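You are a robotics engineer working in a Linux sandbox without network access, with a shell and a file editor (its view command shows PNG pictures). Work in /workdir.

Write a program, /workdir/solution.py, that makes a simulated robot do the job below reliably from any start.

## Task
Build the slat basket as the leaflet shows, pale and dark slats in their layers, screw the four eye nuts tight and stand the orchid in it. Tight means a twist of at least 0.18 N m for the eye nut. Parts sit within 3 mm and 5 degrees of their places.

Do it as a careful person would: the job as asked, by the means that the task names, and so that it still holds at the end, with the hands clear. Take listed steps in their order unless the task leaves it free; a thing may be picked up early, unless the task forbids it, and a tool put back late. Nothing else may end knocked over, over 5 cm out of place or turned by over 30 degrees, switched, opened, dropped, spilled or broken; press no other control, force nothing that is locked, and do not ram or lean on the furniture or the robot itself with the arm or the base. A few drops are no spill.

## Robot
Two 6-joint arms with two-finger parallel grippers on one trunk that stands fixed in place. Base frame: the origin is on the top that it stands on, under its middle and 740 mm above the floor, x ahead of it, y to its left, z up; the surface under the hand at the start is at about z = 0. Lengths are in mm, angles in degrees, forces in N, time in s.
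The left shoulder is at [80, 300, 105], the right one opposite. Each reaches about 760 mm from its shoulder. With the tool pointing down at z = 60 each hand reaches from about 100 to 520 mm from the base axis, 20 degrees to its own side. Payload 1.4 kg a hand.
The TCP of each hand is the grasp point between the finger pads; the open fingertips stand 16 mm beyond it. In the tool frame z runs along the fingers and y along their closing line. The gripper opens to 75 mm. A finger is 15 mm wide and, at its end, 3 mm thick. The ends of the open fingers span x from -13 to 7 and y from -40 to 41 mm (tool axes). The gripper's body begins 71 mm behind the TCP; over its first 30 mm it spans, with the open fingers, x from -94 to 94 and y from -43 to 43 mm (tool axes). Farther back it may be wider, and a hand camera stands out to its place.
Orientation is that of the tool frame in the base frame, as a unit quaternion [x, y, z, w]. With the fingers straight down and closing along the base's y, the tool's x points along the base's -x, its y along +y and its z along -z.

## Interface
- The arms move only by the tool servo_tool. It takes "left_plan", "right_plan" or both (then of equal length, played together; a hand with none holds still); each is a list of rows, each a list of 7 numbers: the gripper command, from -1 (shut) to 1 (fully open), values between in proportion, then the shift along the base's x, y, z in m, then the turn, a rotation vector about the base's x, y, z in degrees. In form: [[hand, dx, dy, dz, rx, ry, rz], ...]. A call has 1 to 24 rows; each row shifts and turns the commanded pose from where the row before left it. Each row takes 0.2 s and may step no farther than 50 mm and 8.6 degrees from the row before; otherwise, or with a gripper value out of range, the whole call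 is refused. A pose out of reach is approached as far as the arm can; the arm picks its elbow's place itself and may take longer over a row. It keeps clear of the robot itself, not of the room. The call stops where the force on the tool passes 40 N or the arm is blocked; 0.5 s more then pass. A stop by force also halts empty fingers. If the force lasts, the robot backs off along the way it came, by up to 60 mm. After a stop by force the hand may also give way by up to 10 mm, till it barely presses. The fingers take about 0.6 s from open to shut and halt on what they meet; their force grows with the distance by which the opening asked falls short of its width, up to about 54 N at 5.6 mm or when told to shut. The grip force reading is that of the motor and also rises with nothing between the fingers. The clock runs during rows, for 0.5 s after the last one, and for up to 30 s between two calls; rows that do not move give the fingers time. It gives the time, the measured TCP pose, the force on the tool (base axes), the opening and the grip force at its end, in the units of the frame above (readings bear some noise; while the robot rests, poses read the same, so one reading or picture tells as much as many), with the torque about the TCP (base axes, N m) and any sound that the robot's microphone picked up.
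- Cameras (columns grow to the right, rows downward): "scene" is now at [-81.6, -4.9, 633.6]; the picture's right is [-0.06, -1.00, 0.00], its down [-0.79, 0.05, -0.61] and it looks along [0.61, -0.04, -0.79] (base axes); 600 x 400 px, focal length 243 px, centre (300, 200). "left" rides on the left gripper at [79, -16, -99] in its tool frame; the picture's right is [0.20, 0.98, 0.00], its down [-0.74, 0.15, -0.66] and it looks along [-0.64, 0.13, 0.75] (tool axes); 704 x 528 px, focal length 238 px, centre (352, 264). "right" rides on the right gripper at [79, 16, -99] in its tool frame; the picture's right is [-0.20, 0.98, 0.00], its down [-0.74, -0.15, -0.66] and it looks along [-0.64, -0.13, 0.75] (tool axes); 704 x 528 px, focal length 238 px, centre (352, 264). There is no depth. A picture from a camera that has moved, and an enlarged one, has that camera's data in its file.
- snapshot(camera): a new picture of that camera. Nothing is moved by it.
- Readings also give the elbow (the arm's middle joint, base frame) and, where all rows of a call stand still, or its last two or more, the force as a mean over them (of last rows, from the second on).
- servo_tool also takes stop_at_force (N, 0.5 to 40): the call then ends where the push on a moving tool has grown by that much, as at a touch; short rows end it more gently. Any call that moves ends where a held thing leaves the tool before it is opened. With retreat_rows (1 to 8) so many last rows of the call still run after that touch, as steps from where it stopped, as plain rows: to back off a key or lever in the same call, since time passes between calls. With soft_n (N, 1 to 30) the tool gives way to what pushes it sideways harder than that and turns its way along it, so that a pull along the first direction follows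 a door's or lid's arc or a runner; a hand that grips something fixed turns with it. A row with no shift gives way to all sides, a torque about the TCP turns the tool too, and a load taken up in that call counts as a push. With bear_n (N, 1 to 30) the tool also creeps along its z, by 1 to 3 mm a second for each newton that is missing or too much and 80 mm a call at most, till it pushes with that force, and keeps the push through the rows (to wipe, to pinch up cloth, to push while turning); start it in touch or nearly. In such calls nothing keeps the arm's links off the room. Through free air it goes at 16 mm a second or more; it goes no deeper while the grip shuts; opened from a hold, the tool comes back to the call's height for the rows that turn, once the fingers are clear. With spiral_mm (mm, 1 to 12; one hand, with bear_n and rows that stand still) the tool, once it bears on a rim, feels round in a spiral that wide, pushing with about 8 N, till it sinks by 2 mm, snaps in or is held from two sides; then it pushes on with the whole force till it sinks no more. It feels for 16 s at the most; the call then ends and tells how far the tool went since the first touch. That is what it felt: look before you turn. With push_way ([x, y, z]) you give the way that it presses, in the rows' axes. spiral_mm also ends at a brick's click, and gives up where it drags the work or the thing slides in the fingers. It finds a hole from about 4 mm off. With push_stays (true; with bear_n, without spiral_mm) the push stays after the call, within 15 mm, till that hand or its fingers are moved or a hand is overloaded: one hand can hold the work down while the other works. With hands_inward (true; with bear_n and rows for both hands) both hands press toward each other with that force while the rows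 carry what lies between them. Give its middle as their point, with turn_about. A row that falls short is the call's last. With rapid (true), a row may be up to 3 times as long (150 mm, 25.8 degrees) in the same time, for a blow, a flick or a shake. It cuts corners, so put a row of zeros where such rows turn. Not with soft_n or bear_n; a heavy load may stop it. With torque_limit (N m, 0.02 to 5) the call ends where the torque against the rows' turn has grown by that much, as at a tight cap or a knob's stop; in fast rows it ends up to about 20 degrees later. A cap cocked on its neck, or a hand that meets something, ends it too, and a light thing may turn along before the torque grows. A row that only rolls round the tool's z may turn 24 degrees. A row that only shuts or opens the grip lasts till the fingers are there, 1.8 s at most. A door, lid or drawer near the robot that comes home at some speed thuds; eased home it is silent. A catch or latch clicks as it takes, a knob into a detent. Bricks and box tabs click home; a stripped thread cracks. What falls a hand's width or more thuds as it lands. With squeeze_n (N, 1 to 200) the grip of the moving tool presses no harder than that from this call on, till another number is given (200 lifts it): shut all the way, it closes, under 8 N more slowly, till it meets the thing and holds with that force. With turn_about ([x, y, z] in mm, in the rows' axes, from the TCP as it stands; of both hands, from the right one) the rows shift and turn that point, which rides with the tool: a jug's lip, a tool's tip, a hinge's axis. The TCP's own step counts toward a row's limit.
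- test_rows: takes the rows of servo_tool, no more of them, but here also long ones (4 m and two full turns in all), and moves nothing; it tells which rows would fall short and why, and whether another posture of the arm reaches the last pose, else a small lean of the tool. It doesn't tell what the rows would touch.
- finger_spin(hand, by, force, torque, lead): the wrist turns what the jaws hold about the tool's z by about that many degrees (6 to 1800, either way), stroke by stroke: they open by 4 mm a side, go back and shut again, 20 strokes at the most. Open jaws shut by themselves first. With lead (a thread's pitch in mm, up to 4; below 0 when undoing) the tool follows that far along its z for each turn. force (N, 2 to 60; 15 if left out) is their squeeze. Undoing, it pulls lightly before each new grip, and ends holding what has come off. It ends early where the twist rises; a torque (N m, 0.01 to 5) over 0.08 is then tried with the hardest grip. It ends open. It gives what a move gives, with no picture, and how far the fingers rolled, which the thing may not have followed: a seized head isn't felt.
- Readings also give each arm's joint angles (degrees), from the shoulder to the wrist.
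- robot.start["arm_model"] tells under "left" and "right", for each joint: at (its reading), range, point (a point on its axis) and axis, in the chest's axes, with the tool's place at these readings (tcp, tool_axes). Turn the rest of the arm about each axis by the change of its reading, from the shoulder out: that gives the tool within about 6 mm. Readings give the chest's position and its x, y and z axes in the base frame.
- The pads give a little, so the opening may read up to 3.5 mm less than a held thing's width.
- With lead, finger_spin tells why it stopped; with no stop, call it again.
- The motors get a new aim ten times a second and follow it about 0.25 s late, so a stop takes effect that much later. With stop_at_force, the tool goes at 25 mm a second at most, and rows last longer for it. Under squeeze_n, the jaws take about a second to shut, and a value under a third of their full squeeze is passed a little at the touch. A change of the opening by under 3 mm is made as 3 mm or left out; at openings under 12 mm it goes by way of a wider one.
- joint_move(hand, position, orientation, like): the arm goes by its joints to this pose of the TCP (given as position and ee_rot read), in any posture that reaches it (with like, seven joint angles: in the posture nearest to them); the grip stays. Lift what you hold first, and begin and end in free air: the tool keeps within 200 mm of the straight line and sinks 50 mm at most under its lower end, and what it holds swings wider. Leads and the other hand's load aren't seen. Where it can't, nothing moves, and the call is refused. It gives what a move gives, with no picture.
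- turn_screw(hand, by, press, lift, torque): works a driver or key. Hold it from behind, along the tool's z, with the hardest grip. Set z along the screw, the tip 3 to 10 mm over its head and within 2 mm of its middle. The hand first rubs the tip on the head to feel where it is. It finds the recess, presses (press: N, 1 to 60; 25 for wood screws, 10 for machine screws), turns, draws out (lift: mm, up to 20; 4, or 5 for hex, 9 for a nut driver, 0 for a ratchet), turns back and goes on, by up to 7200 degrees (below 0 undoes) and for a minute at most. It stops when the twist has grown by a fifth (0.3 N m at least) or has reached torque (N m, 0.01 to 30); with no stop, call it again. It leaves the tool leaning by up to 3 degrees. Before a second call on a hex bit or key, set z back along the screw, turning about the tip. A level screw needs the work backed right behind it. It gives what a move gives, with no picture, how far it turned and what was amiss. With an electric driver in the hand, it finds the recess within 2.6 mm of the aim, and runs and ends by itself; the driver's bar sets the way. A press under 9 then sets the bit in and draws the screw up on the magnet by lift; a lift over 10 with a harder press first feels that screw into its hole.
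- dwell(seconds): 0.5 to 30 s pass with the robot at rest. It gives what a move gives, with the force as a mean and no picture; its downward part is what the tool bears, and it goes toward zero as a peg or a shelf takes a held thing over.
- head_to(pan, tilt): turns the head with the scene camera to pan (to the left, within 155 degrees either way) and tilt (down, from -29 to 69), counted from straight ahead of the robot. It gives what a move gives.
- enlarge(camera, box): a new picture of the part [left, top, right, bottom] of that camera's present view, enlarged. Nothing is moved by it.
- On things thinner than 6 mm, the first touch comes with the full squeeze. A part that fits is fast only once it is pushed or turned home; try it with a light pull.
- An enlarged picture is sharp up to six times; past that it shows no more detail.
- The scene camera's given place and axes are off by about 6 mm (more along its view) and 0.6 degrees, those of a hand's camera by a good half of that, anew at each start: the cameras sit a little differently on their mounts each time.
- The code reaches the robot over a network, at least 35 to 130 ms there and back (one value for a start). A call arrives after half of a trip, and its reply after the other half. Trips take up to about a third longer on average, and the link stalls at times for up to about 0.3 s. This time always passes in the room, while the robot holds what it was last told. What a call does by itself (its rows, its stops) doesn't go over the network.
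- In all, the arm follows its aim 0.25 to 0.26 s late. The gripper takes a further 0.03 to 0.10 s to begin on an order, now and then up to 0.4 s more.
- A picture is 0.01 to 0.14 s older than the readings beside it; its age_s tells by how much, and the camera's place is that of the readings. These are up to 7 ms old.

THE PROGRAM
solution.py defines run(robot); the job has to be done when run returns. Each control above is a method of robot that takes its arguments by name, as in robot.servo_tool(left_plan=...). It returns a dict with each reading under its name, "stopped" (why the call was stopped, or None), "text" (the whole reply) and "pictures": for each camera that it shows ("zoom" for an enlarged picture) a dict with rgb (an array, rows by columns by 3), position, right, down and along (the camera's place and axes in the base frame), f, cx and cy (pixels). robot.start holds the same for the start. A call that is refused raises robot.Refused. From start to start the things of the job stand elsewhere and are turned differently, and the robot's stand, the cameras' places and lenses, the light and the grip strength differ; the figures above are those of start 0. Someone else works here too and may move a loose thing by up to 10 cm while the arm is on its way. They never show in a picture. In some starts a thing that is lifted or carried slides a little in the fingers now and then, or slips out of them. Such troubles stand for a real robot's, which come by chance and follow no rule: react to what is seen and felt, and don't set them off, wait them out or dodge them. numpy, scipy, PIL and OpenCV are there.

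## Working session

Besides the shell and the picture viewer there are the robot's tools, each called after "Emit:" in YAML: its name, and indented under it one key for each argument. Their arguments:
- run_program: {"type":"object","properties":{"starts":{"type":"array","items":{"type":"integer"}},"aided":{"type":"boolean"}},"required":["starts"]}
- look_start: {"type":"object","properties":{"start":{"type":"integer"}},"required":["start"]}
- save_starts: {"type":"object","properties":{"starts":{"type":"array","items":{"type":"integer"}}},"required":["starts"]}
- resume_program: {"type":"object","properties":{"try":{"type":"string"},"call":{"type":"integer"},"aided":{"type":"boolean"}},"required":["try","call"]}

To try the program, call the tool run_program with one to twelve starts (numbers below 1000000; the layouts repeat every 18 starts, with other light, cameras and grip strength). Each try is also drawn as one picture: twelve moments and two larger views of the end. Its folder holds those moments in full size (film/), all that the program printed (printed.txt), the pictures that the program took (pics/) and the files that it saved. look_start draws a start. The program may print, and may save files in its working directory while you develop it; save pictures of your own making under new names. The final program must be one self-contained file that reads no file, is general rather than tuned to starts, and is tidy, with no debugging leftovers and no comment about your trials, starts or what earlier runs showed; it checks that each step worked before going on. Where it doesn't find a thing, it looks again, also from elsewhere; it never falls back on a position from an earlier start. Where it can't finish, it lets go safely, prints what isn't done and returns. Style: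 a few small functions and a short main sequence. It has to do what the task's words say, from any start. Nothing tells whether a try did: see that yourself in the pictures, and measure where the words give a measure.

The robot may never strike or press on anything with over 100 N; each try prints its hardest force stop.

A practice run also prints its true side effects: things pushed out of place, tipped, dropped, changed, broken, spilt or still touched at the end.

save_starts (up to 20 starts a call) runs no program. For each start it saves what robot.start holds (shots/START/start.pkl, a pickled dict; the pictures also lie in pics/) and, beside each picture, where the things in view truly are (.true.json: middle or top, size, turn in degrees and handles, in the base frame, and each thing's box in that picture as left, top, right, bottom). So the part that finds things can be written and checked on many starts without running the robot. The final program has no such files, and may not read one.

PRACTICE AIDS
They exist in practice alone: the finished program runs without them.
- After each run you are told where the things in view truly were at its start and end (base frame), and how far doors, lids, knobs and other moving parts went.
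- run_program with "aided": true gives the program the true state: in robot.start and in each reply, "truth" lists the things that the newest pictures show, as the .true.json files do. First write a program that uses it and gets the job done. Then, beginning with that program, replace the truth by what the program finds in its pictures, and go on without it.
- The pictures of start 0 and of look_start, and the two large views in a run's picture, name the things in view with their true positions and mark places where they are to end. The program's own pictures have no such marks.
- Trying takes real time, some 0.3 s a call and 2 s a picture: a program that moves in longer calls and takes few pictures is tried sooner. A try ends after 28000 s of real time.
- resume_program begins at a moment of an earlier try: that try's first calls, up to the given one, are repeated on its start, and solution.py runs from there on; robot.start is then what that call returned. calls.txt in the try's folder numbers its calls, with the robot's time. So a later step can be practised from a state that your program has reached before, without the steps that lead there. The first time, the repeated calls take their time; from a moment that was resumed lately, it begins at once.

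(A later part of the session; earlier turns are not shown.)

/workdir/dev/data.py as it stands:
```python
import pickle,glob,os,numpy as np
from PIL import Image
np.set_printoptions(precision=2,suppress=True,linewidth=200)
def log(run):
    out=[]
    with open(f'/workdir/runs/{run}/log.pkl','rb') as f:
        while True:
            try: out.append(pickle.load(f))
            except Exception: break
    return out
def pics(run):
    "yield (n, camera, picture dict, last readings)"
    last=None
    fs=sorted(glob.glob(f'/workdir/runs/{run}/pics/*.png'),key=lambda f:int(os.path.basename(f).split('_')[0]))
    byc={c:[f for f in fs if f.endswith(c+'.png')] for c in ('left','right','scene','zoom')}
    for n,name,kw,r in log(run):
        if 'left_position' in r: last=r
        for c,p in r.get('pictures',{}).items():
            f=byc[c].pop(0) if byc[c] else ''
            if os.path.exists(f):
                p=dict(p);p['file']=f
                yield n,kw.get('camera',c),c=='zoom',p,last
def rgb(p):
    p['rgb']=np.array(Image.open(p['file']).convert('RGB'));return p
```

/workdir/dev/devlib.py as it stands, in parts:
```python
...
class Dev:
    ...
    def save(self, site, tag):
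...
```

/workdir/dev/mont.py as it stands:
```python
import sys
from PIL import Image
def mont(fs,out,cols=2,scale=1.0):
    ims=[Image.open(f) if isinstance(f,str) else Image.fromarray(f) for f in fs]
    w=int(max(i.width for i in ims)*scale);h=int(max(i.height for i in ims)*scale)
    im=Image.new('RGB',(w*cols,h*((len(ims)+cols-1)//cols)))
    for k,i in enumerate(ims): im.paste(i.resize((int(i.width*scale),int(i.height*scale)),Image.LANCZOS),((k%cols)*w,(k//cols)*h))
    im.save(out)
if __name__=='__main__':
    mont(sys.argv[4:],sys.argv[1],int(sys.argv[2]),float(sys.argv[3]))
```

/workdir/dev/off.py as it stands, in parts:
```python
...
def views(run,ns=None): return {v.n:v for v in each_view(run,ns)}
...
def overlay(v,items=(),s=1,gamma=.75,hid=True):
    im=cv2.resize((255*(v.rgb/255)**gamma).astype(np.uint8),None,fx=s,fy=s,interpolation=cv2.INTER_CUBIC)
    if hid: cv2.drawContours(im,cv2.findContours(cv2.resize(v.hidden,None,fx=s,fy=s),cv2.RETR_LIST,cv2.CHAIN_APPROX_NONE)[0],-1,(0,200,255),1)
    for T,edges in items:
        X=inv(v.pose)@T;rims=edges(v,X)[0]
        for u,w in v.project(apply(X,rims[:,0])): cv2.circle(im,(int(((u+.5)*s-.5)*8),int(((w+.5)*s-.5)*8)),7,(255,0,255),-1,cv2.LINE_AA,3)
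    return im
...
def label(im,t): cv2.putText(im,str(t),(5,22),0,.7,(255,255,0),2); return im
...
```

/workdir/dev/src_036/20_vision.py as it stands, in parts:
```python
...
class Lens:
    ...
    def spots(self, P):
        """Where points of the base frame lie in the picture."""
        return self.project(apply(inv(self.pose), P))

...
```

```bash
cd /workdir/dev; cat src/70_handling.py
```

```text
# ---------------------------------------------------------------- grips and where to use them

class Grip:
    """A way to hold a thing: the tool's pose in the thing's frame, the jaws' openings and what speaks against it.

    With a lean, the tool comes rolled a little about the thing, which squares up as the jaws shut.
    askew is the pose, off the one it settles in, in which the thing is let go.
    turns are those about the thing's z that leave it looking the same."""

    def __init__(self, tool, opening, width, cost, lean=0.0, askew=pose(), turns=(0, 180)):
        self.tool, self.opening, self.width, self.cost, self.askew = tool, opening, width, cost, askew
        self.coming = shift(z=abs(lean) * DEG * opening / 2) @ pose(rx(lean * DEG)) @ tool
        self.turns = [level(0, 0, 0, turn * DEG) for turn in turns]


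def pinching(point, yaw, tilt):
    """The tool's pose with the fingertips' lowest edge at this point."""
    R = pointing(yaw, tilt)
    return pose(R, point - R @ [FINGER[0, 2 if tilt > 0 else 1], 0, TIP])


def slat_grips():
    for along, tilt, lean, (height, opening, cost) in itertools.product(
            (0, -20, 20, -40, 40, -58, 58, -72, 76), (0, 8, 14, 20, 26, 32, 40), (0, -7, 7, -14, 14),
            ((-3.5, 36, 0), (-3.5, 28, 0.7), (2.5, 28, 3.5))):
        cost += (along / 40) ** 2 + abs(tilt - 20) / 15 + abs(lean) / 4
        yield Grip(pinching((along, 0, height), 0, tilt), opening, 17.2, cost, lean)


def righting_grips():
    """Across the ring of a lying nut, tilted so far that tilting as far the other way stands it nearly upright."""
    for tilt, back, way, (opening, cost) in itertools.product((45, 40), (45, 40), (1, -1), ((46, 0), (38, 1))):
        tool = inv(NUT.rest) @ level(0, 0, 0, (way < 0) * np.pi) @ pinching((way, 0, 1.0), 0, way * tilt)
        side, left_over = np.sign(tool[1, 2]), (102 - tilt - back) * DEG
        rim = shift(0, side * COLLAR, NUT_FOOT)
        yield Grip(tool, opening, 27.0, cost + (90 - tilt - back) / 4, askew=rim @ pose(rx(-side * left_over)) @ inv(rim))


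def lying_nut_grips():
    """Across the ring, across the collar, or from the ring's top to the collar's foot."""
    ring = [((0, 0, 1), yaw, 0, 27.0, abs(yaw) / 30) for yaw in (0, -15, 15, -30, 30)]
    collar = [((20, 0, 3), yaw, lean, 18.0, 1 + abs(yaw) / 15 + abs(lean) / 15)
              for yaw in (0, -12, 12) for lean in (0, -10, 10, -20, 20)]
    length = [((6, 0, 1), 90 + yaw, 0, 39.5, 2.5 + abs(yaw) / 15) for yaw in (0, -15, 15)]
    for (point, yaw, lean, width, cost), half, tilt, (room, more) in itertools.product(
            ring + collar + length, (0, 180), (10, 18, 25, 32, 40, 46), ((19, 0), (10, 1))):
        frame = level(*point, (yaw + half) * DEG) @ shift(z=6) @ pose(rx(lean * DEG)) @ shift(z=abs(lean) / 10 - 6)
        yield Grip(inv(NUT.rest) @ frame @ pinching((tilt / 8 - 5, 0, 0), 0, tilt), width + room, width, cost + more + tilt / 40)


def upright_nut_grips():
    """By the faces of the ring; a quarter turn on, the same grip takes the ring by its edges."""
    for tilt in (20, 24, 28, 32, 35):
        yield Grip(pinching((-2, 0, -6), 0, tilt), 22, 5.4, abs(tilt - 26) / 8)


def pot_grips(yaws, tilts):
    """With the fingers' ends on the pot's rim. Only a hand that comes in flat can take it across the fan of leaves."""
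    for yaw, tilt in grid(yaws, tilts):
        tool = pose(pointing(yaw, tilt), (0, 0, POT_HEIGHT - 3)) @ shift(1, 0, -7)
        yield Grip(tool, 66, 50.5, abs(tilt - 30) / 15 + min((yaw / 28) ** 2, 2))


def cheapest_first(grips):
    return sorted(grips, key=lambda grip: grip.cost)


GRIPS = {**dict.fromkeys(SLATS.values(), cheapest_first(slat_grips())), NUT: cheapest_first(righting_grips()),
         UPRIGHT_NUT: cheapest_first(upright_nut_grips()),
         ORCHID: cheapest_first(pot_grips(range(-36, 37, 9), (22, 26, 30, 35, 42, 50)))}
RELAY_GRIPS = {**GRIPS, NUT: cheapest_first(lying_nut_grips()),
               ORCHID: cheapest_first([*GRIPS[ORCHID], *pot_grips(range(-90, 90, 10), [57])])}


def strain(slack, ample, least):
    """A cost that grows as a margin shrinks from ample to the least that will do."""
    return np.inf if slack < least else 3 * max((ample - slack) / (ample - least), 0) ** 2


class Way:
    """How the hand comes to a spot: the thing's turn there, and the tool's poses at the way's top and at its end."""

    def __init__(self, cost=np.inf, turn=None, top=None, end=None):
        self.cost, self.turn, self.top, self.end = cost, turn, top, end


class Spot:
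    """Where a thing lies or is to go. The hand comes in from rise above; the thing may be let go drop above it."""

    def __init__(self, kind, T, thing=None, rise=None, slant=None, drop=0, cost=0.0):
        self.kind, self.pose, self.thing, self.drop, self.cost = kind, T, thing, drop, cost
        self.rise = rise or (40.0 if kind.tone in SLATS else 60.0)
        self.slant = (6.0 if kind is ORCHID else 0.6) if slant is None else slant
        self.known, self.solids = {}, {}

    def clearance(self, site, arm, T, opening):
        if arm not in self.solids:
            self.solids[arm] = site.obstacles(arm, self.thing, parked=True)
        return site.clearance(arm, arm.ik(T), opening, self.solids[arm])

    def ways(self, site, arm, grip):
        for turn in grip.turns:
            T = self.pose @ turn @ (grip.coming if self.thing else grip.askew @ grip.tool)
            top = shift(*self.rise * unit(AXES[2] - self.slant * T[:3, 2])) @ T
            q = arm.ik(T)
            cost = self.cost + strain(min(arm.leeway(q), arm.leeway(arm.ik(top))), 14, 2) + 0.1 * q[5] ** 2
            for drop in range(0, self.drop + 1, 5) if cost < np.inf else ():
                end = shift(z=drop) @ T
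                gap = self.clearance(site, arm, end, grip.opening)
                if gap > 1.5:
                    gap = min(gap, self.clearance(site, arm, between(end, top, 0.5), grip.opening),
                              self.clearance(site, arm, top, OPEN if self.thing else grip.opening) - 3)
                    yield Way(cost + drop / 10 + strain(gap, 8, 1.5), turn, top, end)

    def way(self, site, arm, grip):
        """The best way in with this grip. Where grips have failed, chance has a say, so that others get tried."""
        if (arm, grip) not in self.known:
            self.known[arm, grip] = min(self.ways(site, arm, grip), key=lambda way: way.cost, default=Way())
            if self.thing and self.thing.failures:
                self.known[arm, grip].cost += site.dice.uniform(0, 3)
        return self.known[arm, grip]


class Move:
    """A thing's passage in one grip from a source to a target, and the hand's ways to these."""

    def __init__(self, site, arm, grip, source, target):
        self.arm, self.grip, self.source, self.target = arm, grip, source, target
        self.take, self.give = source.way(site, arm, grip), target.way(site, arm, grip)
        self.cost = grip.cost + self.take.cost + self.give.cost


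def best_move(site, grips, sources, targets, limit):
    """The cheapest way under this limit to take a thing from one of the sources to one of the targets, if any."""
    best = None
    for grip, arm, source, target in itertools.product(grips, site.arms, sources, targets):
        cost = grip.cost
        if cost >= limit:
            break
        for spot in (source, target) if len(sources) < len(targets) else (target, source):
            near = cost + spot.cost < limit and np.linalg.norm(spot.pose[:2, 3] - arm.foot[:2]) < 720
            cost += spot.way(site, arm, grip).cost if near else np.inf
        if cost < limit:
            best, limit = Move(site, arm, grip, source, target), cost - 0.3
    return best


def free_spots(site, kind, yaws):
    """Clear places on the bench for a thing, those first that the builder reaches best."""
    arm, solids, spots = site.builder, site.obstacles(site.builder, parked=True), []
    for azimuth, radius, yaw in grid(range(-90, 91, 8), range(220, 441, 30), yaws):
        T = level(*arm.foot[:2], 0, azimuth * DEG) @ level(radius, 0, 0, yaw * DEG) @ kind.rest
        skin = apply(T, kind.skin[::len(kind.skin) // 60 + 1])
        gap = min(distances(solids, skin).min(), site.room_at(skin).min() - 40)
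        if gap > 14 and skin[:, 0].min() > 70 and site.on_bench(skin):
            cost = abs(radius - 320) / 100 + abs(yaw) / 60 + abs(azimuth) / 100 + strain(gap, 35, 14) / 2
            spots.append(Spot(kind, T, cost=cost))
    return sorted(spots, key=lambda spot: spot.cost)


def onward(spot):
    """A free spot as it will be with its thing on it."""
    return Spot(spot.kind, spot.pose, Thing(spot.kind, spot.pose))


def relay(site, kind, sources, targets, limit):
    """A move to a spot from where a target can be reached under the limit, or else to a handier spot."""
    first = None
    for yaws in ((0, -30, 30, -60, 60), (-100, 100, -140, 140, 180)):
        spots = free_spots(site, kind, yaws)
        for _ in range(12):
            move = best_move(site, RELAY_GRIPS[kind], sources, spots, 14)
            if not move:
                break
            if best_move(site, GRIPS[kind], [onward(move.target)], targets, limit):
                return move
            first = first or move
            spots.remove(move.target)
    return best_move(site, GRIPS[kind], sources, targets, 16) or first


def plan(site, kind, targets):
    """The next move that brings a thing of this kind to a target, or else to a spot from where that can be done."""
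    things = sorted((t for t in site.things if t.kind is kind), key=lambda t: apart(t.pose, shift(*site.builder.foot)))
    sources = [Spot(kind, t.pose, t, cost=k / 10 + t.failures) for k, t in enumerate(things)]
    ideal = min((grip.cost + target.way(site, arm, grip).cost
                 for grip in GRIPS[kind][:400] for arm in site.arms for target in targets[:8]), default=np.inf)
    if not sources or ideal == np.inf:
        raise Mishap(f"the {kind.name}'s place is out of reach" if sources else f"no {kind.name} was found")
    move = best_move(site, GRIPS[kind], sources, targets, ideal + 3) or relay(site, kind, sources, targets, ideal + 2.7)
    if not move:
        raise Mishap(f"no {kind.name} can be gripped")
    return move


# ---------------------------------------------------------------- picking up and putting down

def refresh(site, view, centre):
    """Bring the list of loose things up to date from a close view of the bench round this centre."""
    found, kept = merged(site.sightings(view, KINDS, centre, 170)), []
    say("  seen", [(t.kind.name[:4] + "^" * (t.kind is UPRIGHT_NUT), t.pose[:2, 3].round().tolist(), round(float(t.score), 2)) for t in found])  #DBG
    for old in site.things:
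        same = [t for t in found if t.kind.name == old.kind.name and apart(t.pose, old.pose) < 22]
        for thing in same:
            thing.failures, thing.stays_free, thing.score = old.failures, old.stays_free, max(thing.score, old.score)
        if not same and not old.is_gone(view):
            kept.append(old)
    site.list_things(found + kept)


def confirm(site, move):
    """Look at the thing from just above. Gives the move for what was seen, if it still holds."""
    arm, old, site.move = move.arm, move.source.thing, move
    park(site, site.other(arm))
    if arm.opening < OPEN:
        arm.set_jaws(OPEN)
    travel(site, arm, arm.ik(move.take.top))
    view = arm.look()
    refresh(site, view, old.pose[:2, 3])
    for thing in site.things:
        if thing is not old and thing.kind is old.kind and apart(thing.pose, old.pose) < 22:
            move = Move(site, arm, move.grip, Spot(thing.kind, thing.kind.closely(view, thing.pose), thing), move.target)
            say(" confirm", thing.score, move.source.pose[:3, 3] - old.pose[:3, 3], move.source.pose[2, 3], move.take.cost)  #DBG
            top, here = move.take.top, arm.where()
            if move.cost < np.inf and apart(top, here) < 25 and turned(top, here) < 25 * DEG:
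                return move
            thing.pose, old = move.source.pose, thing
            break
    old.failures += 0.5
    return None


def measure_held(arm):
    """Find how the held thing sits in the hand."""
    kind, seat = arm.held
    T = arm.where()
    fit = kind.in_hand(arm.look(apply(T @ seat, corners(kind.box)), 25), T @ seat)
    say(" held", round(fit.share, 2), fit.count, twist(inv(T @ seat) @ fit.pose) / [1, 1, 1, DEG, DEG, DEG])  #DBG
    if fit.share > 0.5:
        arm.held = kind, inv(T) @ fit.pose


def pick_up(site, move):
    """Take the thing and lift it. Tells whether it is in the hand."""
    arm, grip, thing, top, T = move.arm, move.grip, move.source.thing, move.take.top, move.take.end
    arm.set_jaws(grip.opening)
    arm.arrive(between(top, T, 0.55), 1.5, tries=3)
    arm.settle(T, 4.0, 1.8)
    off = arm.where()[:3, 3] - T[:3, 3]
    width = arm.set_jaws(0.0) if np.linalg.norm(off) < 4 else 0.0
    say(" pick", arm.hand, off, width)  #DBG
    if abs(width - grip.width) > 2.5:
        thing.failures += 1
        arm.set_jaws(grip.opening)
        arm.straight(top, 6.0)
        return False
    site.things.remove(thing)
    site.move, arm.held, arm.held_width = move, (thing.kind, shift(*-off @ T[:3, :3] * [1, 0, 1]) @ inv(grip.tool)), width
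    arm.follow([arm.ik(shift(z=8) @ T), arm.ik(top)], [3, 7])
    if thing.kind is not NUT:
        measure_held(arm)
    return True


def carry(site, move):
    """Take the held thing to the top of its way in, and see whether it has slid in the fingers."""
    travel(site, move.arm, move.arm.ik(move.give.top))
    measure_held(move.arm)


def let_go(arm, opening, away):
    arm.held = None
    arm.set_jaws(opening)
    arm.straight(away, 7.0)


def put_down(site, move, spot, way):
    """Set the held thing down on a spot of the bench."""
    arm = move.arm
    T = way.end @ inv(move.grip.tool) @ inv(arm.held[1])
    travel(site, arm, arm.ik(way.top))
    arm.arrive(between(way.top, T, 0.6), 1.5, tries=2)
    arm.settle(T, 3.0, 1.8)
    site.things.append(Thing(spot.kind, spot.pose))
    let_go(arm, move.grip.opening, way.top)


def shift_aside(site, move):
    """Carry out a move to a spot of the bench, if the thing is where it was and can be gripped."""
    move = confirm(site, move)
    if move and pick_up(site, move):
        put_down(site, move, move.target, move.give)


def fetch(site, kind, targets):
    """Get a thing of this kind into a hand, in a grip that suits one of the targets; gives that move."""
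    for _ in range(12):
        move = plan(site, kind, targets)
        say("move", kind.name, move.arm.hand, move.cost, move.source.pose[:2, 3], move.target.pose[:3, 3], twist(move.grip.tool)[[0, 2]], np.arccos(-move.take.end[2, 2]) / DEG, move.grip.width, move.target in targets)  #DBG
        if move.target not in targets:
            shift_aside(site, move)
        elif (move := confirm(site, move)) and pick_up(site, move):
            return move
    raise Mishap(f"no {kind.name} could be fetched")
```

```bash
cd /workdir/dev; cat src/80_basket.py src/82_nuts.py src/85_orchid.py src/90_main.py; cat mk.py go.py s.sh devlib.py
```

```text
# ---------------------------------------------------------------- the slats

LAYERS = (PALE, PALE, DARK, DARK, PALE, PALE, DARK)
SEARCH = np.r_[np.zeros((2, 2)), grid((2.2, -2.2), [0]), grid([0], (2, -2)), grid((2.2, -2.2), (2, -2)), circle(4.5, 0, 8)[:, :2]]


def slat_places():
    """The slats' kinds and poses in the jig's frame, from the bottom up."""
    for layer, tone in enumerate(LAYERS):
        for side in (1, -1):
            yield SLATS[tone], level(0, 0, FLOOR_TOP + PITCH_OF_LAYERS * (layer - 0.5), -layer % 2 * np.pi / 2) @ shift(y=-side * ROD_PLACE)


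def walled_in(site, thing):
    """Whether the finished basket would keep the hands off a thing."""
    later, spot = copy.copy(site), Spot(thing.kind, thing.pose, thing)
    later.built = [*slat_places(), *((UPRIGHT_NUT, shift(*rod) @ level(0, 0, 17, a)) for rod in RODS for a in (0, np.pi / 2))]
    later.things = []
    return not any(grip.cost + spot.way(later, arm, grip).cost < 5.5 for grip in RELAY_GRIPS[thing.kind] for arm in site.arms)


def make_room(site):
    """Move out what the basket is going to wall in, as far as it can be gripped by now."""
    for thing in [t for t in site.things if apart(t.pose, site.jig) < 280 and t.failures < 4 and not t.stays_free]:
        thing = min(site.things, key=lambda t: apart(t.pose, thing.pose))
        thing.stays_free = not walled_in(site, thing)
        if not thing.stays_free:
            spots = (spot for spot in free_spots(site, thing.kind, range(-180, 180, 30))
                     if not walled_in(site, onward(spot).thing))
            move = best_move(site, RELAY_GRIPS[thing.kind], [Spot(thing.kind, thing.pose, thing)],
                             list(itertools.islice(spots, 300)), 7 + len(site.built))
            say("walled in", thing.kind.name, thing.pose[:2, 3], move and (move.arm.hand, move.cost, move.target.pose[:2, 3], move.grip.width))  #DBG
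            if move:
                shift_aside(site, move)


def sight_basket(site, arm):
    """Where the basket stands for this arm in its present posture; it has some play in the jig."""
    view = arm.look()
    site.hide_robot(view, arm)
    if arm.held:
        view.hide(apply(arm.where() @ arm.held[1], corners(arm.held[0].box)), 3)
    jig = Fit(view, site.jig, site.jig_edges, spread(4, 1.5), (6, 4, 3, 2))
    basket = Fit(view, jig.pose, site.basket_edges, spread([1.5, 1.5, 0.3], [0.1, 0.1, 0.6]), (4, 3, 2))
    say(" sight", jig.share, jig.count, twist(inv(site.jig) @ jig.pose) / [1, 1, 1, DEG, DEG, DEG], basket.share, basket.count, twist(inv(jig.pose) @ basket.pose) / [1, 1, 1, DEG, DEG, DEG])  #DBG
    return site.jig if jig.share < 0.5 else jig.pose if basket.share < 0.5 else basket.pose


def thread_slat(site, arm, place):
    """Bring the held slat's holes onto the rods. Gives the tool's pose for the slat in its place."""
    def tool(height):
        return sighted @ shift(z=height + SLAT[5] - place[2, 3]) @ inv(seat)

    seat, sighted = arm.held[1], sight_basket(site, arm) @ place
    arm.arrive(tool(ROD_TOP + 6), 2.0, apply(seat, HOLES), 2)
    for aside in SEARCH:
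        seat, sighted = arm.held[1], sight_basket(site, arm) @ place @ shift(*aside)
        arm.arrive(tool(ROD_TOP + 5), 1.0, apply(seat, HOLES), 5)
        arm.straight(tool(ROD_TOP - 14), 1.5)
        lag = arm.where()[2, 3] - tool(ROD_TOP - 14)[2, 3]
        say(" probe", aside, lag, arm.value("contact_force"), (apply(arm.where() @ seat, HOLES) - apply(tool(ROD_TOP - 14) @ seat, HOLES)).ravel())  #DBG
        measure_held(arm)
        if lag < 7.5 and turned(seat, arm.held[1]) < 4 * DEG:
            return tool(place[2, 3] - SLAT[5])
        arm.straight(tool(ROD_TOP + 9), 4.0)
        measure_held(arm)
    raise Mishap("a slat would not go onto the rods")


def lay_slat(site, kind, place):
    make_room(site)
    spot = Spot(kind, site.jig @ place, rise=ROD_TOP + SLAT[5] + 16 - place[2, 3], slant=0, drop=30)
    move = fetch(site, kind, [spot])
    arm, way = move.arm, move.give
    drop = way.end[2, 3] - (spot.pose @ way.turn @ move.grip.tool)[2, 3]
    carry(site, move)
    seated = shift(z=drop) @ thread_slat(site, arm, place @ way.turn)
    if seated[2, 3] < arm.where()[2, 3]:
        arm.straight(seated, 5.0, stop_at_force=20)
    say(" down", drop, arm.where()[:3, 3] - seated[:3, 3], arm.value("contact_force"))  #DBG
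    if arm.where()[2, 3] > seated[2, 3] + 9:
        raise Mishap("a slat stuck on its way down the rods")
    site.built.append((kind, place))
    let_go(arm, move.grip.opening, shift(z=way.top[2, 3] - seated[2, 3]) @ seated)


# ---------------------------------------------------------------- the eye nuts

STROKE, PITCH, WIDE = 90.0, 1.0, 42.0  # degrees a stroke, mm a turn, and the opening that swings clear of the ring
RESISTS, TIGHT, AMPLY_TIGHT = 0.12, 0.32, 0.45  # N m beyond the reading of a free nut; the ring's edges slip at the last
FEELING = np.r_[np.zeros((1, 3)), circle(1.8, 0, 6), np.zeros((1, 3)), circle(3.4, 0, 10), circle(1.8, 0, 5), circle(5, 0, 14)]


class RodTop(Spot):
    """A nut's place on top of a rod, about which the hand has to swing to and fro."""

    def __init__(self, T):
        super().__init__(UPRIGHT_NUT, shift(*T[:3, 3]) @ UPRIGHT_NUT.rest)

    def ways(self, site, arm, grip):
        for aside in (0, -10, 10, -20, 20):
            turn = level(0, 0, 0, (azimuth_of(arm, self.pose[:3, 3]) + aside + STROKE / 2) * DEG)
            end = self.pose @ turn @ grip.tool
            swing = [self.pose @ turn @ level(0, 0, -10, -angle * DEG) @ grip.tool for angle in range(0, 101, 20)]
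            cost = abs(aside) / 30 + strain(min(arm.leeway(arm.ik(T)) for T in (*swing, shift(z=20) @ end)), 14, 2)
            if cost < np.inf:
                cost += strain(min(self.clearance(site, arm, T, WIDE) for T in swing), 12, 3)
                yield Way(cost, turn, shift(z=20) @ end, end)


def stand_nut(site, top):
    """Stand a lying nut up on a spot from where it can be taken to the top of this rod."""
    ideal = min(grip.cost + top.way(site, arm, grip).cost for grip in GRIPS[UPRIGHT_NUT] for arm in site.arms)
    spots = (spot for spot in free_spots(site, UPRIGHT_NUT, (-15, 15, -40, 40))
             if best_move(site, GRIPS[UPRIGHT_NUT], [onward(spot)], [top], ideal + 1.5))
    move = fetch(site, NUT, list(itertools.islice(spots, 40)))
    put_down(site, move, move.target, move.give)


def feel_onto(site, arm, rod, turn):
    """Touch the rod's tip with the held nut here and there, till it sinks over the tip. Gives the nut's pose then.

    The first touch is wide of the hole. Where the nut slides out between the fingers, later ones end higher."""
    def touch(aside):
        over = shift(*apply(sight_basket(site, arm), rod) + aside) @ UPRIGHT_NUT.rest @ turn @ inv(seat)
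        arm.arrive(shift(z=6) @ over, 0.6, foot, 5)
        arm.straight(shift(z=-10) @ over, 1.5)
        arm.follow([arm.ik(over @ seat @ level(0, 0, -11, angle * DEG) @ inv(seat)) for angle in (4, -4, 0)], 10)
        say("  touch", aside, apply(arm.where(), foot) - apply(over, foot), arm.value("contact_force"))  #DBG
        return apply(arm.where(), foot)[0, 2]

    seat = arm.held[1]
    foot = apply(seat, [[0, 0, NUT_FOOT]])
    on_tip = touch(apply(turn, [0, 5.5, 0]))
    for aside in FEELING:
        arm.straight(shift(z=14) @ arm.where(), 4.0)
        height = touch(apply(turn, aside))
        if 2.6 < on_tip - height < 5.2:
            measure_held(arm)
            return shift(*(arm.where() @ arm.held[1])[:3, 3]) @ turn
        on_tip = max(on_tip, height)
    raise Mishap("an eye nut would not go onto its rod")


class Wrench:
    """A hand that turns a nut clockwise by strokes. angle is the hand's within a stroke, total the nut's."""

    def __init__(self, arm, grip, start):
        self.arm, self.grip, self.start = arm, grip, start
        self.angle = self.total = 0.0
        self.quarters, self.idle, self.seated = 0, [], False

    def tool(self, angle, press=0.0):
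        return self.start @ level(0, 0, -PITCH * self.total / 360 - press, -angle * DEG) @ self.grip.tool

    def swing(self, angle, press=0.0, **options):
        angles = np.linspace(self.angle, angle, int(abs(angle - self.angle) / 7.5) + 2)[1:]
        self.angle = angle
        joints = [self.arm.motor_joints(self.arm.ik(self.tool(each, press))) for each in angles]
        return self.arm.play(joints + joints[-1:], **options)

    def reached(self):
        """The angle that the hand has really got to."""
        return -heading(inv(self.start) @ self.arm.where() @ inv(self.grip.tool)) / DEG

    def twist(self):
        return self.arm.value("ft_torque")[2] - np.median(self.idle or [0.07])

    def tighten(self):
        """Go on by small steps to the stroke's end, or till the nut is tight. Tells whether it is."""
        on_edges, twists = self.quarters % 2, [0.0, 0.0, 0.0]
        while np.mean(twists[-3:]) < (TIGHT if on_edges else AMPLY_TIGHT) and self.angle < STROKE + 8:
            self.swing(self.angle + 5)
            twists.append(self.twist())
            say("   step", self.angle, self.reached(), self.twist(), self.arm.value("contact_force"), self.arm.value("ft_torque"), float(self.arm.value("width")), self.arm.reply.get("sound"))  #DBG
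            if on_edges and self.arm.value("width") < 25.8 and max(twists) > 2 * RESISTS:
                return True
        return np.mean(twists[-3:]) >= TIGHT

    def stroke(self):
        """Turn the nut as far as the hand goes; the first stroke presses it into the thread. Tells whether it is tight."""
        begin, stop = self.angle, self.swing(STROKE, 4.0 * (self.quarters == 0), torque_limit=2 * RESISTS)
        say("  stroke", self.quarters, begin, self.reached(), self.arm.where()[:3, 3] - self.tool(self.reached())[:3, 3], self.arm.value("contact_force"), self.arm.value("ft_torque"), float(self.arm.value("width")), bool(stop))  #DBG
        self.seated = bool(stop) or self.twist() > RESISTS
        if stop:
            self.angle = self.reached()
        if not self.seated:
            self.idle.append(self.arm.value("ft_torque")[2])
        tight = self.seated and self.tighten()
        self.angle = self.reached()
        self.total += self.angle - begin
        return tight

    def regrip(self):
        """Let go, swing a quarter turn back and take hold again, by turns on the ring's edges and on its faces.

        A nut that resists has lagged behind the fingers."""
        self.arm.set_jaws(WIDE, rows=1)
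        self.swing(self.angle - STROKE - 5 * self.seated)
        self.arm.make_up(0.4)
        self.quarters += 1
        if abs(self.arm.set_jaws(0.0, rows=1) - (5.4, 27.0)[self.quarters % 2]) > 3:
            raise Mishap("the hand lost its hold on an eye nut")

    def nut(self):
        return self.tool(self.angle) @ inv(self.grip.tool) @ level(0, 0, 0, self.quarters * np.pi / 2)


def fit_nut(site, rod):
    top = RodTop(site.jig @ shift(*rod))
    if not any(thing.kind is UPRIGHT_NUT for thing in site.things):
        stand_nut(site, top)
    move = fetch(site, UPRIGHT_NUT, [top])
    arm = move.arm
    carry(site, move)
    wrench = Wrench(arm, move.grip, feel_onto(site, arm, rod, move.give.turn))
    arm.held = None
    while not wrench.stroke():
        if wrench.quarters > 40:
            raise Mishap("an eye nut does not come tight")
        wrench.regrip()
    say(" tight", wrench.total, wrench.twist())  #DBG
    site.built.append((UPRIGHT_NUT, inv(site.jig) @ wrench.nut()))
    arm.aim = arm.read()
    let_go(arm, WIDE, shift(z=35) @ wrench.tool(wrench.angle))


# ---------------------------------------------------------------- the orchid

def stand_orchid(site):
    """Stand it in the middle of the basket, if it can be done with the leaves across the floor's slats."""
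    def tool(height):
        return basket @ shift(z=height) @ place @ way.turn @ inv(arm.held[1])

    move = fetch(site, ORCHID, [Spot(ORCHID, site.jig @ level(0, 0, FLOOR_TOP, yaw * DEG), rise=145, slant=0, cost=4 * (yaw != 90))
                                for yaw in (90, 60, 120, 30, 150, 0)])
    arm, way, place = move.arm, move.give, inv(site.jig) @ move.target.pose
    carry(site, move)
    basket = sight_basket(site, arm)
    arm.arrive(tool(115), 2.0, tries=2)
    arm.straight(tool(25), 6.0, stop_at_force=20)
    basket, foot = sight_basket(site, arm), apply(arm.held[1], [[0, 0, 0]])
    arm.arrive(tool(6), 0.8, foot, 5)
    arm.straight(tool(-1), 1.5)
    say(" orchid", apply(inv(basket) @ arm.where(), foot), arm.value("contact_force"))  #DBG
    let_go(arm, OPEN, tool(10) @ shift(z=-75))
    leaves_shown = ORCHID.by_leaves(arm.look(), basket @ place)[1]
    say(" stands", leaves_shown)  #DBG
    if leaves_shown < 0.25:
        raise Mishap("the orchid does not stand in the basket")
    site.built.append((ORCHID, place))


# ---------------------------------------------------------------- the job

def get_bearings(site):
    for arm in site.arms:
        park(site, site.other(arm))
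        find_jig(site, arm)
        calibrate(site, arm)
    survey(site)


def back_off(site, arm):
    """Go straight up, with a thing in the hand till that is above the rods."""
    T = arm.where()
    lowest = apply(T @ arm.held[1], corners(arm.held[0].box))[:, 2].min() if arm.held else T[2, 3] - TIP
    over_jig = site.jig is not None and apart(T, shift(z=T[2, 3]) @ site.jig) < 170
    rise_by = (ROD_TOP + 45 if over_jig else 50) - lowest
    if rise_by > 0:
        arm.play(arm.paced(arm.line_to(shift(z=rise_by) @ T), 5.0))


def free_hands(site):
    """Back off, and put back what a hand still holds."""
    for arm in sorted(site.arms, key=lambda arm: not arm.held):
        if arm.has_lost_load():
            arm.held = None
        if not arm.held and arm.opening == 0:
            arm.set_jaws(min(arm.value("width") + 14, OPEN))
        back_off(site, arm)
        if arm.held:
            put_down(site, site.move, site.move.source, site.move.take)


def recover(site, tried):
    """Free the hands, note the thing that gave trouble, and look over the bench where something is missing."""
    free_hands(site)
    for thing in site.things:
        thing.failures += bool(site.move) and apart(thing.pose, site.move.source.pose) < 25
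    if site.bench.any() and (tried > 1 or len(site.things) < sum(map(site.unused, STOCK))):
        survey(site, site.dice.uniform(-10, 10))


def attempt(site, step, *args):
    """Do a step, and where it goes wrong, set things right and do it again."""
    done = len(site.built)
    for tried in range(6):
        try:
            if tried:
                recover(site, tried)
            return step(site, *args) if len(site.built) == done else None
        except (Mishap, site.robot.Refused) as mishap:
            trouble = mishap
            print(f"Trouble: {trouble}")
            say("TROUBLE", trouble, traceback.format_exc()); DEV.save(site, "trouble")  #DBG
    raise Mishap(trouble)


def job():
    return [("raise the hands", raise_hands),
            ("look over the bench", get_bearings),
            *((f"lay slat {k + 1}", lay_slat, *slat) for k, slat in enumerate(slat_places())),
            *((f"screw on eye nut {k + 1}", fit_nut, rod) for k, rod in enumerate(RODS)),
            ("stand the orchid in the basket", stand_orchid)]


def stand_clear(site):
    free_hands(site)
    for arm in site.arms:
        park(site, arm)


def work(site, steps):
    try:
        while steps:
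            attempt(site, *steps[0][1:])
            say("DONE", steps[0][0]); DEV.save(site, str(20 - len(steps)))  #DBG
            steps.pop(0)
    except Mishap as mishap:
        print(f"Gave up, as {mishap}. Not done: " + "; ".join(step[0] for step in steps))
    try:
        stand_clear(site)
    except (Mishap, site.robot.Refused) as mishap:
        print(f"The arms are not parked, as {mishap}")


def run(robot):
    robot = DEV.wrap(robot)  #DBG
    work(Site(robot), job())
"""mk.py [main.py | --final | --lib]: build solution.py"""
import sys,glob,re,os
here=os.path.dirname(os.path.abspath(__file__))
def source(with_main=True):
    return ''.join(open(f).read() for f in sorted(glob.glob(here+'/src/*.py')) if with_main or 'main' not in f)
def lib(): return source(False)+open(here+'/devlib.py').read()
if __name__=='__main__':
    a=sys.argv[1] if len(sys.argv)>1 else ''
    if a=='--final': s=''.join(l for l in source().splitlines(True) if not l.rstrip().endswith('#DBG'))
    else: s=source()+open(here+'/devlib.py').read()+(open(a).read() if a else '')
    compile(s,'solution.py','exec');open('/workdir/solution.py','w').write(s);print(len(s.splitlines()),'lines')
"""go.py STATE CALL < body : dev build that resumes from a saved state"""
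import sys,glob,textwrap,mk,os
st=glob.glob(sys.argv[1]);assert len(st)==1,st;st=os.path.abspath(st[0]);n=int(sys.argv[2]) if len(sys.argv)>2 else int(st.split('_')[-1][:-4])
s=mk.source()+open(mk.here+'/devlib.py').read()+f'''
def run(robot):
    robot = DEV.wrap(robot); DEV.n = {n}; site = DEV.load(robot, {st!r}); L, R = site.arms
    try:
{textwrap.indent(sys.stdin.read(),8*' ')}
    except Exception:
        say(traceback.format_exc()); print(traceback.format_exc()[-400:])
'''
compile(s,'solution.py','exec');open('/workdir/solution.py','w').write(s);print('resume at',n)
#!/bin/bash
# s.sh RUN [pattern to drop]
cut -c1-${W:-200} /workdir/runs/$(printf %03d $((10#$1)))_start${S:-*}/say.txt | grep -Ev "${2:-arrive|settle| sight|stroke.*False}"


import pickle, time as _time, os, traceback
np.set_printoptions(precision=2, suppress=True, linewidth=200)
class Dev:
    """development recorder"""
    n = 0; pics = 0; t = 0.0; f = None
    def wrap(self, robot):
        self._r = robot; self.start = robot.start; self.Refused = robot.Refused
        self.f = open('log.pkl', 'wb'); self.put('start', {}, robot.start); self.out = open('say.txt', 'w'); self.t0 = _time.time()
        return self
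    def put(self, name, kw, r):
        d = {k: v for k, v in r.items() if k != 'pictures'}
        d['pictures'] = {c: {k: v for k, v in p.items() if k != 'rgb'} for c, p in r.get('pictures', {}).items()}
        self.t = r.get('time', self.t)
        if self.f: pickle.dump((self.n, name, kw, d), self.f); self.f.flush()
    def view(self, arm, view):
        view.n = self.n
        self.put('note:view', dict(hand=arm.hand, pose=view.pose, tool=arm.where(), tint=arm.tint, width=float(arm.value('width')), margin=arm.mask_margin), {})
    def note(self, name, **kw): self.put('note:' + name, kw, {})
    def tips(self, arm, bright, found):
        im = np.repeat(np.clip(bright, 0, 255)[..., None], 3, 2).astype(np.uint8)
        for p in found: cv2.circle(im, tuple(np.round(p).astype(int).tolist()), 2, (0, 0, 255), -1)
        cv2.imwrite(f'tips_{arm.hand}.jpg', im)
    def keep(self, name, views): self.note(name, ns=[v.n for v in views], hidden=[np.packbits(v.hidden) for v in views])
    def save(self, site, tag):
        nm = lambda k: 'upright' if k is UPRIGHT_NUT else k.name
        def thing(t): return (nm(t.kind), t.pose, t.score, t.failures)
        d = {k: v for k, v in site.__dict__.items() if k not in ('arms', 'calibration', 'things', 'built', 'dice', 'move', 'robot')}
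        d['things'] = [thing(t) for t in site.things]; d['built'] = [(nm(k), T) for k, T in site.built]
        d['arms'] = [{k: (v if k != 'held' or v is None else (nm(v[0]), v[1])) for k, v in a.__dict__.items() if k != 'robot'} for a in site.arms]
        for a in d['arms']: a['reply'] = {k: v for k, v in a['reply'].items() if k != 'pictures'}; a['picture'] = dict(a['picture'], rgb=a['picture']['rgb'].shape)
        d['jig'] = site.jig; d['sights'] = [(a.hand, *r) for a, *r in site.calibration.sights]
        import gzip; pickle.dump(d, gzip.open(f'state_{tag}_{self.n}.pkl', 'wb', 1)); say('saved', tag, self.n)
    def load(self, robot, path):
        import gzip; d = pickle.load(gzip.open(path, 'rb')); kinds = {k.name: k for k in (*SLATS.values(), NUT, ORCHID)}; kinds['upright'] = UPRIGHT_NUT
        site = Site.__new__(Site); site.arms = []; site.robot = robot; site.move = None
        for a in d.pop('arms'):
            arm = Arm.__new__(Arm); arm.__dict__.update(dict(sent=a['aim'], parked=PARKED, held_width=0.0), **a); arm.robot = robot; arm.picture['rgb'] = np.zeros(arm.picture['rgb'], np.uint8); site.arms.append(arm)
            if arm.held: arm.held = (kinds[arm.held[0]], arm.held[1])
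        by = {a.hand: a for a in site.arms}
        site.calibration = Calibration(site.arms); site.calibration.jig = d.pop('jig'); site.calibration.sights = [(by[h], *r) for h, *r in d.pop('sights')]
        site.things = []
        for k, T, s, f in d.pop('things'): site.things.append(Thing(kinds[k], T, s)); site.things[-1].failures = f
        site.built = [(kinds[k], T) for k, T in d.pop('built')]; site.dice = np.random.default_rng(1); site.__dict__.update(d)
        return site
    def __getattr__(self, name):
        if name.startswith('_') or name == 'out': raise AttributeError(name)
        fn = getattr(self._r, name)
        def call(**kw):
            self.n += 1
            r = fn(**kw); self.put(name, kw, r); return r
        return call
DEV = Dev()
def say(*a):
    s = ' '.join(str(round(float(x), 2)) if isinstance(x, (float, np.floating)) else str(x) for x in a)
    if hasattr(DEV, 'out'): print(f'[{DEV.n} {DEV.t:.0f}s {_time.time() - DEV.t0:.0f}r]', s, file=DEV.out, flush=True)
    else: print(s)
```

```bash
cd /workdir/dev; cat off.py ed.py
```

```text
"""offline helpers"""
import sys; sys.path.insert(0,'/workdir/dev')
import mk, glob, json, time
from PIL import Image
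exec(mk.lib())
from data import log, pics
from mont import mont
def R(run): return run if '_' in str(run) else os.path.basename(glob.glob(f'/workdir/runs/{int(run):03d}_*')[0])
def state(run,tag):
    fs=sorted(glob.glob(f'/workdir/runs/{run}/state_{tag}_*.pkl'),key=lambda f:int(f.split('_')[-1][:-4]))
    return DEV.load(None,fs[-1])
def each_view(run,ns=None):
    L=log(run);notes={n:kw for n,name,kw,r in L if name=='note:view'}
    for n,c,z,p,r in pics(run):
        if n in notes and (ns is None or n in ns):
            k=notes[n];p['rgb']=np.array(Image.open(p['file']).convert('RGB'));v=View(p,k['pose'],k['tint']);v.n=n;v.tool=k['tool'];v.hand=k['hand'];v.width=k['width']
            for hull in hand_hulls(k['width']): v.hide(apply(k['tool'],hull),k['margin'])
            yield v
def views(run,ns=None): return {v.n:v for v in each_view(run,ns)}
def survey_views(run):
    K=[kw for n,name,kw,r in log(run) if name in ('note:views','note:survey')];H={n:h for k in K for n,h in zip(k['ns'],k['hidden'])}
    for v in each_view(run,H):
        v.hidden=np.unpackbits(H[v.n]).reshape(v.hidden.shape);yield v
def truth(i):
    T={}
    for f in glob.glob(f'/workdir/shots/{i%18}/pics/*.true.json'):
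        for t in json.load(open(f))['things']: T[(t['name'],tuple(t['centre']))]=t
    return list(T.values())
def overlay(v,items=(),s=1,gamma=.75,hid=True):
    im=cv2.resize((255*(v.rgb/255)**gamma).astype(np.uint8),None,fx=s,fy=s,interpolation=cv2.INTER_CUBIC)
    if hid: cv2.drawContours(im,cv2.findContours(cv2.resize(v.hidden,None,fx=s,fy=s),cv2.RETR_LIST,cv2.CHAIN_APPROX_NONE)[0],-1,(0,200,255),1)
    for T,edges in items:
        X=inv(v.pose)@T;rims=edges(v,X)[0]
        for u,w in v.project(apply(X,rims[:,0])): cv2.circle(im,(int(((u+.5)*s-.5)*8),int(((w+.5)*s-.5)*8)),7,(255,0,255),-1,cv2.LINE_AA,3)
    return im
def mapimg(site,s=2):
    im=np.zeros(MAP_SIZE+(3,),np.uint8);im[site.seen>0]=(130,130,130);im[site.bare>0]=(100,120,100);im[site.bare>.3*site.seen]=(70,110,80);im[site.room[0]<0]=(200,60,60);im[site.room[1]<0]=(230,130,60)
    out=(site.walls-MAP[...,:2]@WALL_WAYS.T).min(-1)<0;im[out]=im[out]//2+np.array([0,0,100],np.uint8)
    im=cv2.resize(im,None,fx=s,fy=s,interpolation=cv2.INTER_NEAREST)
    col={'pale slat':(255,255,0),'dark slat':(255,120,0),'eye nut':(0,255,255),'orchid':(255,0,255)}
    def box(T,b,c): cv2.polylines(im,[cv2.convexHull((((apply(T,corners(b))[:,:2]-MAP_CORNER)/CELL+.5)*s)[:,::-1].astype(np.int32))],True,c,1)
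    for t in site.things: box(t.pose,t.kind.box,col[t.kind.name])
    box(site.jig,JIG_BOXES[0],(255,255,255))
    return np.ascontiguousarray(im[::-1,::-1])
def compare(site,i):
    out=[]
    for t in truth(i):
        c=[x for x in site.things if x.kind.name in t['name']]
        if not c: out.append(('MISS',t['name']));continue
        x=min(c,key=lambda x:np.linalg.norm(apply(x.pose,x.kind.box[:3])[:2]-t['centre'][:2]));out.append(np.linalg.norm(apply(x.pose,x.kind.box[:3])[:2]-t['centre'][:2]).round(1).item())
    return out
def drawnut(v,T,s=1,im=None):
    im=overlay(v,s=s) if im is None else im;ring=circle(1,0,48)[:,[0,2,1]]
    for P in (ring*14,ring*8,circle(9,-15,40),circle(9,-25,40)):
        cv2.polylines(im,[((v.spots(apply(T,P))+.5)*s*8-4).astype(np.int32)],True,(255,0,255),1,cv2.LINE_AA,3)
    return im
def state_before(run,n):
    fs=[f for f in glob.glob(f'/workdir/runs/{run}/state_*.pkl') if int(f.split('_')[-1][:-4])<=n]
    return DEV.load(None,max(fs,key=lambda f:int(f.split('_')[-1][:-4])))
def label(im,t): cv2.putText(im,str(t),(5,22),0,.7,(255,255,0),2); return im
import re
def said(run):
    for l in open(f'/workdir/runs/{run}/say.txt'):
        m=re.match(r'\[(\d+) \S+ \S+\] (.*)',l)
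        if m: yield int(m[1]),m[2]
def nums(s): return [float(x) for x in re.findall(r'-?\d+\.?\d*(?:e-?\d+)?',s)]
def vec(s): return [np.array(nums(x)) for x in re.findall(r'\[([^\[\]]*)\]',s)]
def carries(run):
    "per held slat: kind, nominal seat, measured seat, call of measure, [(call of sight, jig twist, basket twist)], probes, target"
    out=[];cur=None
    for n,l in said(run):
        if l.startswith('move'):
            mv=l;cur=None
        if l.startswith(' held') and 'slat' in mv and mv.endswith('True'):
            xz=vec(mv)[2]
            tilt=nums(mv.split(']')[-1])[0]
            g=min(GRIPS[SLATS[PALE]],key=lambda g:np.abs(g.tool[[0,2],3]-xz).sum()+.01*g.cost)
            cur=dict(kind=SLATS[PALE if 'pale' in mv else DARK],nominal=inv(g.tool),n=n,sights=[],probes=[],target=vec(mv)[1],hand=mv.split()[3],share=nums(l)[0])
            cur['seat']=cur['nominal']@(nudge(vec(l)[0]*[1,1,1,DEG,DEG,DEG]) if cur['share']>.4 else np.eye(4));out.append(cur)
        if cur and l.startswith(' sight'): cur['sights'].append((n,*[v*[1,1,1,DEG,DEG,DEG] for v in vec(l)]))
        if cur and l.startswith(' probe'): cur['probes'].append((n,vec(l)[0],nums(l.split(']')[1])[0]))
        if l.startswith((' down','TROUBLE')): cur=None
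    return out
def sub(f,a,b):
    f='/workdir/dev/'+f; s=open(f).read(); assert s.count(a)==1,(f,a,s.count(a)); open(f,'w').write(s.replace(a,b))
def span(f,a,b,new):
    "replace from the start of a to the start of b (or the end)"
    f='/workdir/dev/'+f; s=open(f).read(); assert s.count(a)==1,(f,a,s.count(a)); i=s.index(a); j=s.index(b,i+1) if b else len(s); open(f,'w').write(s[:i]+new+s[j:])
```

```bash
cd /workdir/dev; S=62 W=220 ./s.sh 36 | awk -F'[][ ]' '$2>=1040 && $2<=1140' | head -60; ls /workdir/runs/036_start62 /workdir/runs/036_start62/film | head -60
```

```text
[1059 2277s 3040r] stop right stopped in row 6 (right hand): the torque grew by the amount asked; the commanded pose is now the measured one
[1059 2277s 3040r]   stroke 21 -1.09 29.81 [-0.46  2.39 -0.64] [-0.5 -0.4 -0.2] [-0.26  0.04 -0.15] 27.0 True
[1060 2278s 3042r]    step 34.81 32.51 0.05 [ 2.   1.3 -0.2] [-0.1  -0.06  0.11] 27.0 None
[1061 2279s 3043r]    step 39.81 36.87 0.21 [-2.3  0.1  0.3] [-0.13 -0.13  0.27] 27.0 None
[1062 2280s 3045r]    step 44.81 41.56 0.32 [-1.6 -0.2  0. ] [-0.1  -0.16  0.38] 27.0 None
[1063 2281s 3047r]    step 49.81 46.35 0.49 [-2.4 -3.8 -0.7] [ 0.25 -0.04  0.55] 27.0 None
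[1063 2281s 3047r]  tight 1936.35 0.49
[1065 2284s 3049r] DONE screw on eye nut 3
[1065 2284s 3049r] saved 17 1065
[1065 2284s 3079r] move eye nut right 6.63 [523.08 -92.87] [ 357.96 -310.99    5.3 ] [ 0.   -6.52] 32.0 27.0 False
[1069 2326s 3098r]   seen [('eye ', [527.0, -90.0], 0.62)]
[1069 2326s 3098r]  confirm 0.71 [3.49 2.78 0.  ] 5.3 1.79
[1075 2337s 3103r]  pick right [ 0.39 -0.91  3.02] 5.5
[1077 2341s 3147r] move eye nut right 7.75 [526.57 -90.09] [ 357.96 -310.99    5.3 ] [ 0.   -6.52] 32.0 27.0 False
[1080 2374s 3161r]   seen [('eye ^', [533.0, -104.0], 0.49)]
[1080 2374s 3197r] move eye nut right 7.78 [526.57 -90.09] [ 357.96 -310.99    5.3 ] [ 0.   -6.52] 32.0 27.0 False
[1082 2405s 3209r]   seen [('eye ^', [533.0, -103.0], 0.46)]
[1082 2405s 3246r] move eye nut right 8.31 [526.57 -90.09] [ 357.96 -310.99    5.3 ] [ 0.   -6.52] 32.0 27.0 False
[1084 2436s 3257r]   seen [('eye ^', [533.0, -104.0], 0.49)]
[1084 2436s 3295r] move eye nut right 8.71 [526.57 -90.09] [ 357.96 -310.99    5.3 ] [ 0.   -6.52] 32.0 27.0 False
[1086 2467s 3308r]   seen [('eye ^', [532.0, -104.0], 0.48)]
[1086 2467s 3348r] move eye nut right 10.36 [526.57 -90.09] [ 357.96 -310.99    5.3 ] [ 0.   -6.52] 32.0 27.0 False
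[1088 2498s 3359r]   seen [('eye ^', [532.0, -103.0], 0.5)]
[1088 2498s 3416r] move eye nut right 11.14 [526.57 -90.09] [ 357.96 -310.99    5.3 ] [ -0.57 -25.3 ] 25.0 18.0 False
[1090 2532s 3430r]   seen []
[1090 2532s 3484r] move eye nut right 11.04 [526.57 -90.09] [ 357.96 -310.99    5.3 ] [ 0.   -6.52] 32.0 27.0 False
[1092 2565s 3496r]   seen [('eye ^', [532.0, -104.0], 0.47)]
[1092 2565s 3544r] move eye nut right 11.15 [526.57 -90.09] [ 357.96 -310.99    5.3 ] [ 0.   -6.52] 32.0 27.0 False
[1094 2596s 3556r]   seen [('eye ^', [532.0, -104.0], 0.49)]
[1094 2596s 3606r] move eye nut right 12.04 [526.57 -90.09] [ 357.96 -310.99    5.3 ] [ 0.   -6.52] 32.0 27.0 False
[1096 2627s 3616r]   seen [('eye ^', [532.0, -104.0], 0.48)]
[1096 2627s 3664r] move eye nut right 13.18 [526.57 -90.09] [ 357.96 -310.99    5.3 ] [ 0.   -6.52] 32.0 27.0 False
[1098 2658s 3675r]   seen [('eye ^', [532.0, -103.0], 0.48)]
[1098 2658s 3728r] move eye nut right 12.82 [526.57 -90.09] [ 357.96 -310.99    5.3 ] [ 0.   -6.52] 32.0 27.0 False
[1100 2689s 3737r]   seen [('eye ^', [532.0, -103.0], 0.46)]
[1100 2689s 3737r] TROUBLE no eye nut could be fetched Traceback (most recent call last):
[1100 2689s 3737r] saved trouble 1100
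[1101 2692s 3738r] stop right ['right hand out of reach, approached as far as the arm can: row 10 (row 10: joint 4 at its end (1 is at the shoulder); short by 3.0 mm and 0.0 degrees)']
[1101 2692s 3775r] move eye nut right 13.74 [526.57 -90.09] [ 357.96 -310.99    5.3 ] [ 0.   -6.52] 32.0 27.0 False
[1103 2724s 3786r]   seen [('eye ^', [532.0, -103.0], 0.48)]
[1103 2724s 3794r] TROUBLE no eye nut can be gripped Traceback (most recent call last):
[1103 2724s 3794r] saved trouble 1103
[1104 2734s 3798r] stop right ['right hand out of reach, approached as far as the arm can: row 8 (row 8: joint 4 at its end (1 is at the shoulder); short by 4.0 mm and 0.0 degrees)']
/workdir/runs/036_start62:
calls.txt
film
film.png
log.pkl
pics
printed.txt
say.txt
solution.py
state_-1_8.pkl
state_0_139.pkl
state_10_406.pkl
state_11_505.pkl
state_12_528.pkl
state_13_565.pkl
state_14_590.pkl
state_15_749.pkl
state_16_915.pkl
state_17_1065.pkl
state_1_160.pkl
state_2_184.pkl
state_3_206.pkl
state_4_227.pkl
state_5_249.pkl
state_6_269.pkl
state_7_304.pkl
state_8_340.pkl
state_9_382.pkl
state_trouble_1100.pkl
state_trouble_1103.pkl
state_trouble_1163.pkl
state_trouble_1221.pkl
state_trouble_1279.pkl
state_trouble_1337.pkl
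state_trouble_417.pkl
tips_left.jpg
tips_right.jpg

/workdir/runs/036_start62/film:
00_0s.png
01_75s.png
02_127s.png
03_269s.png
04_448s.png
05_801s.png
06_992s.png
07_1379s.png
08_1702s.png
09_2321s.png
10_2768s.png
11_3200s.png
```

```bash
cd /workdir/dev; cat > /tmp/a.py <<'E'
import sys; sys.path.insert(0,'/workdir/dev'); from off import *
V=views('036_start62',[1069,1080,1090])
ims=[]
for n,v in V.items():
    u=v.spots(np.array([[528,-95,8.]]))[0].astype(int)
    im=overlay(v,hid=False); ims.append(label(im.copy(),n))
    x0,y0=max(u[0]-88,0),max(u[1]-66,0)
    ims.append(cv2.resize(im[y0:y0+132,x0:x0+176],(704,528),interpolation=cv2.INTER_CUBIC))
Image.fromarray(np.vstack([np.hstack(ims[i:i+2]) for i in range(0,len(ims),2)])).save('/tmp/a.png')
E
python3 /tmp/a.py; cat /workdir/runs/036_start62/printed.txt | tail -30
```

```text
Trouble: the left arm was stopped: stopped in row 6 (left hand): the held thing left the tool; the commanded pose is now the measured one
Trouble: no eye nut could be fetched
Trouble: no eye nut can be gripped
Trouble: no eye nut can be gripped
Trouble: no eye nut can be gripped
Trouble: no eye nut can be gripped
Trouble: no eye nut can be gripped
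Gave up, as no eye nut can be gripped. Not done: screw on eye nut 4; stand the orchid in the basket
```

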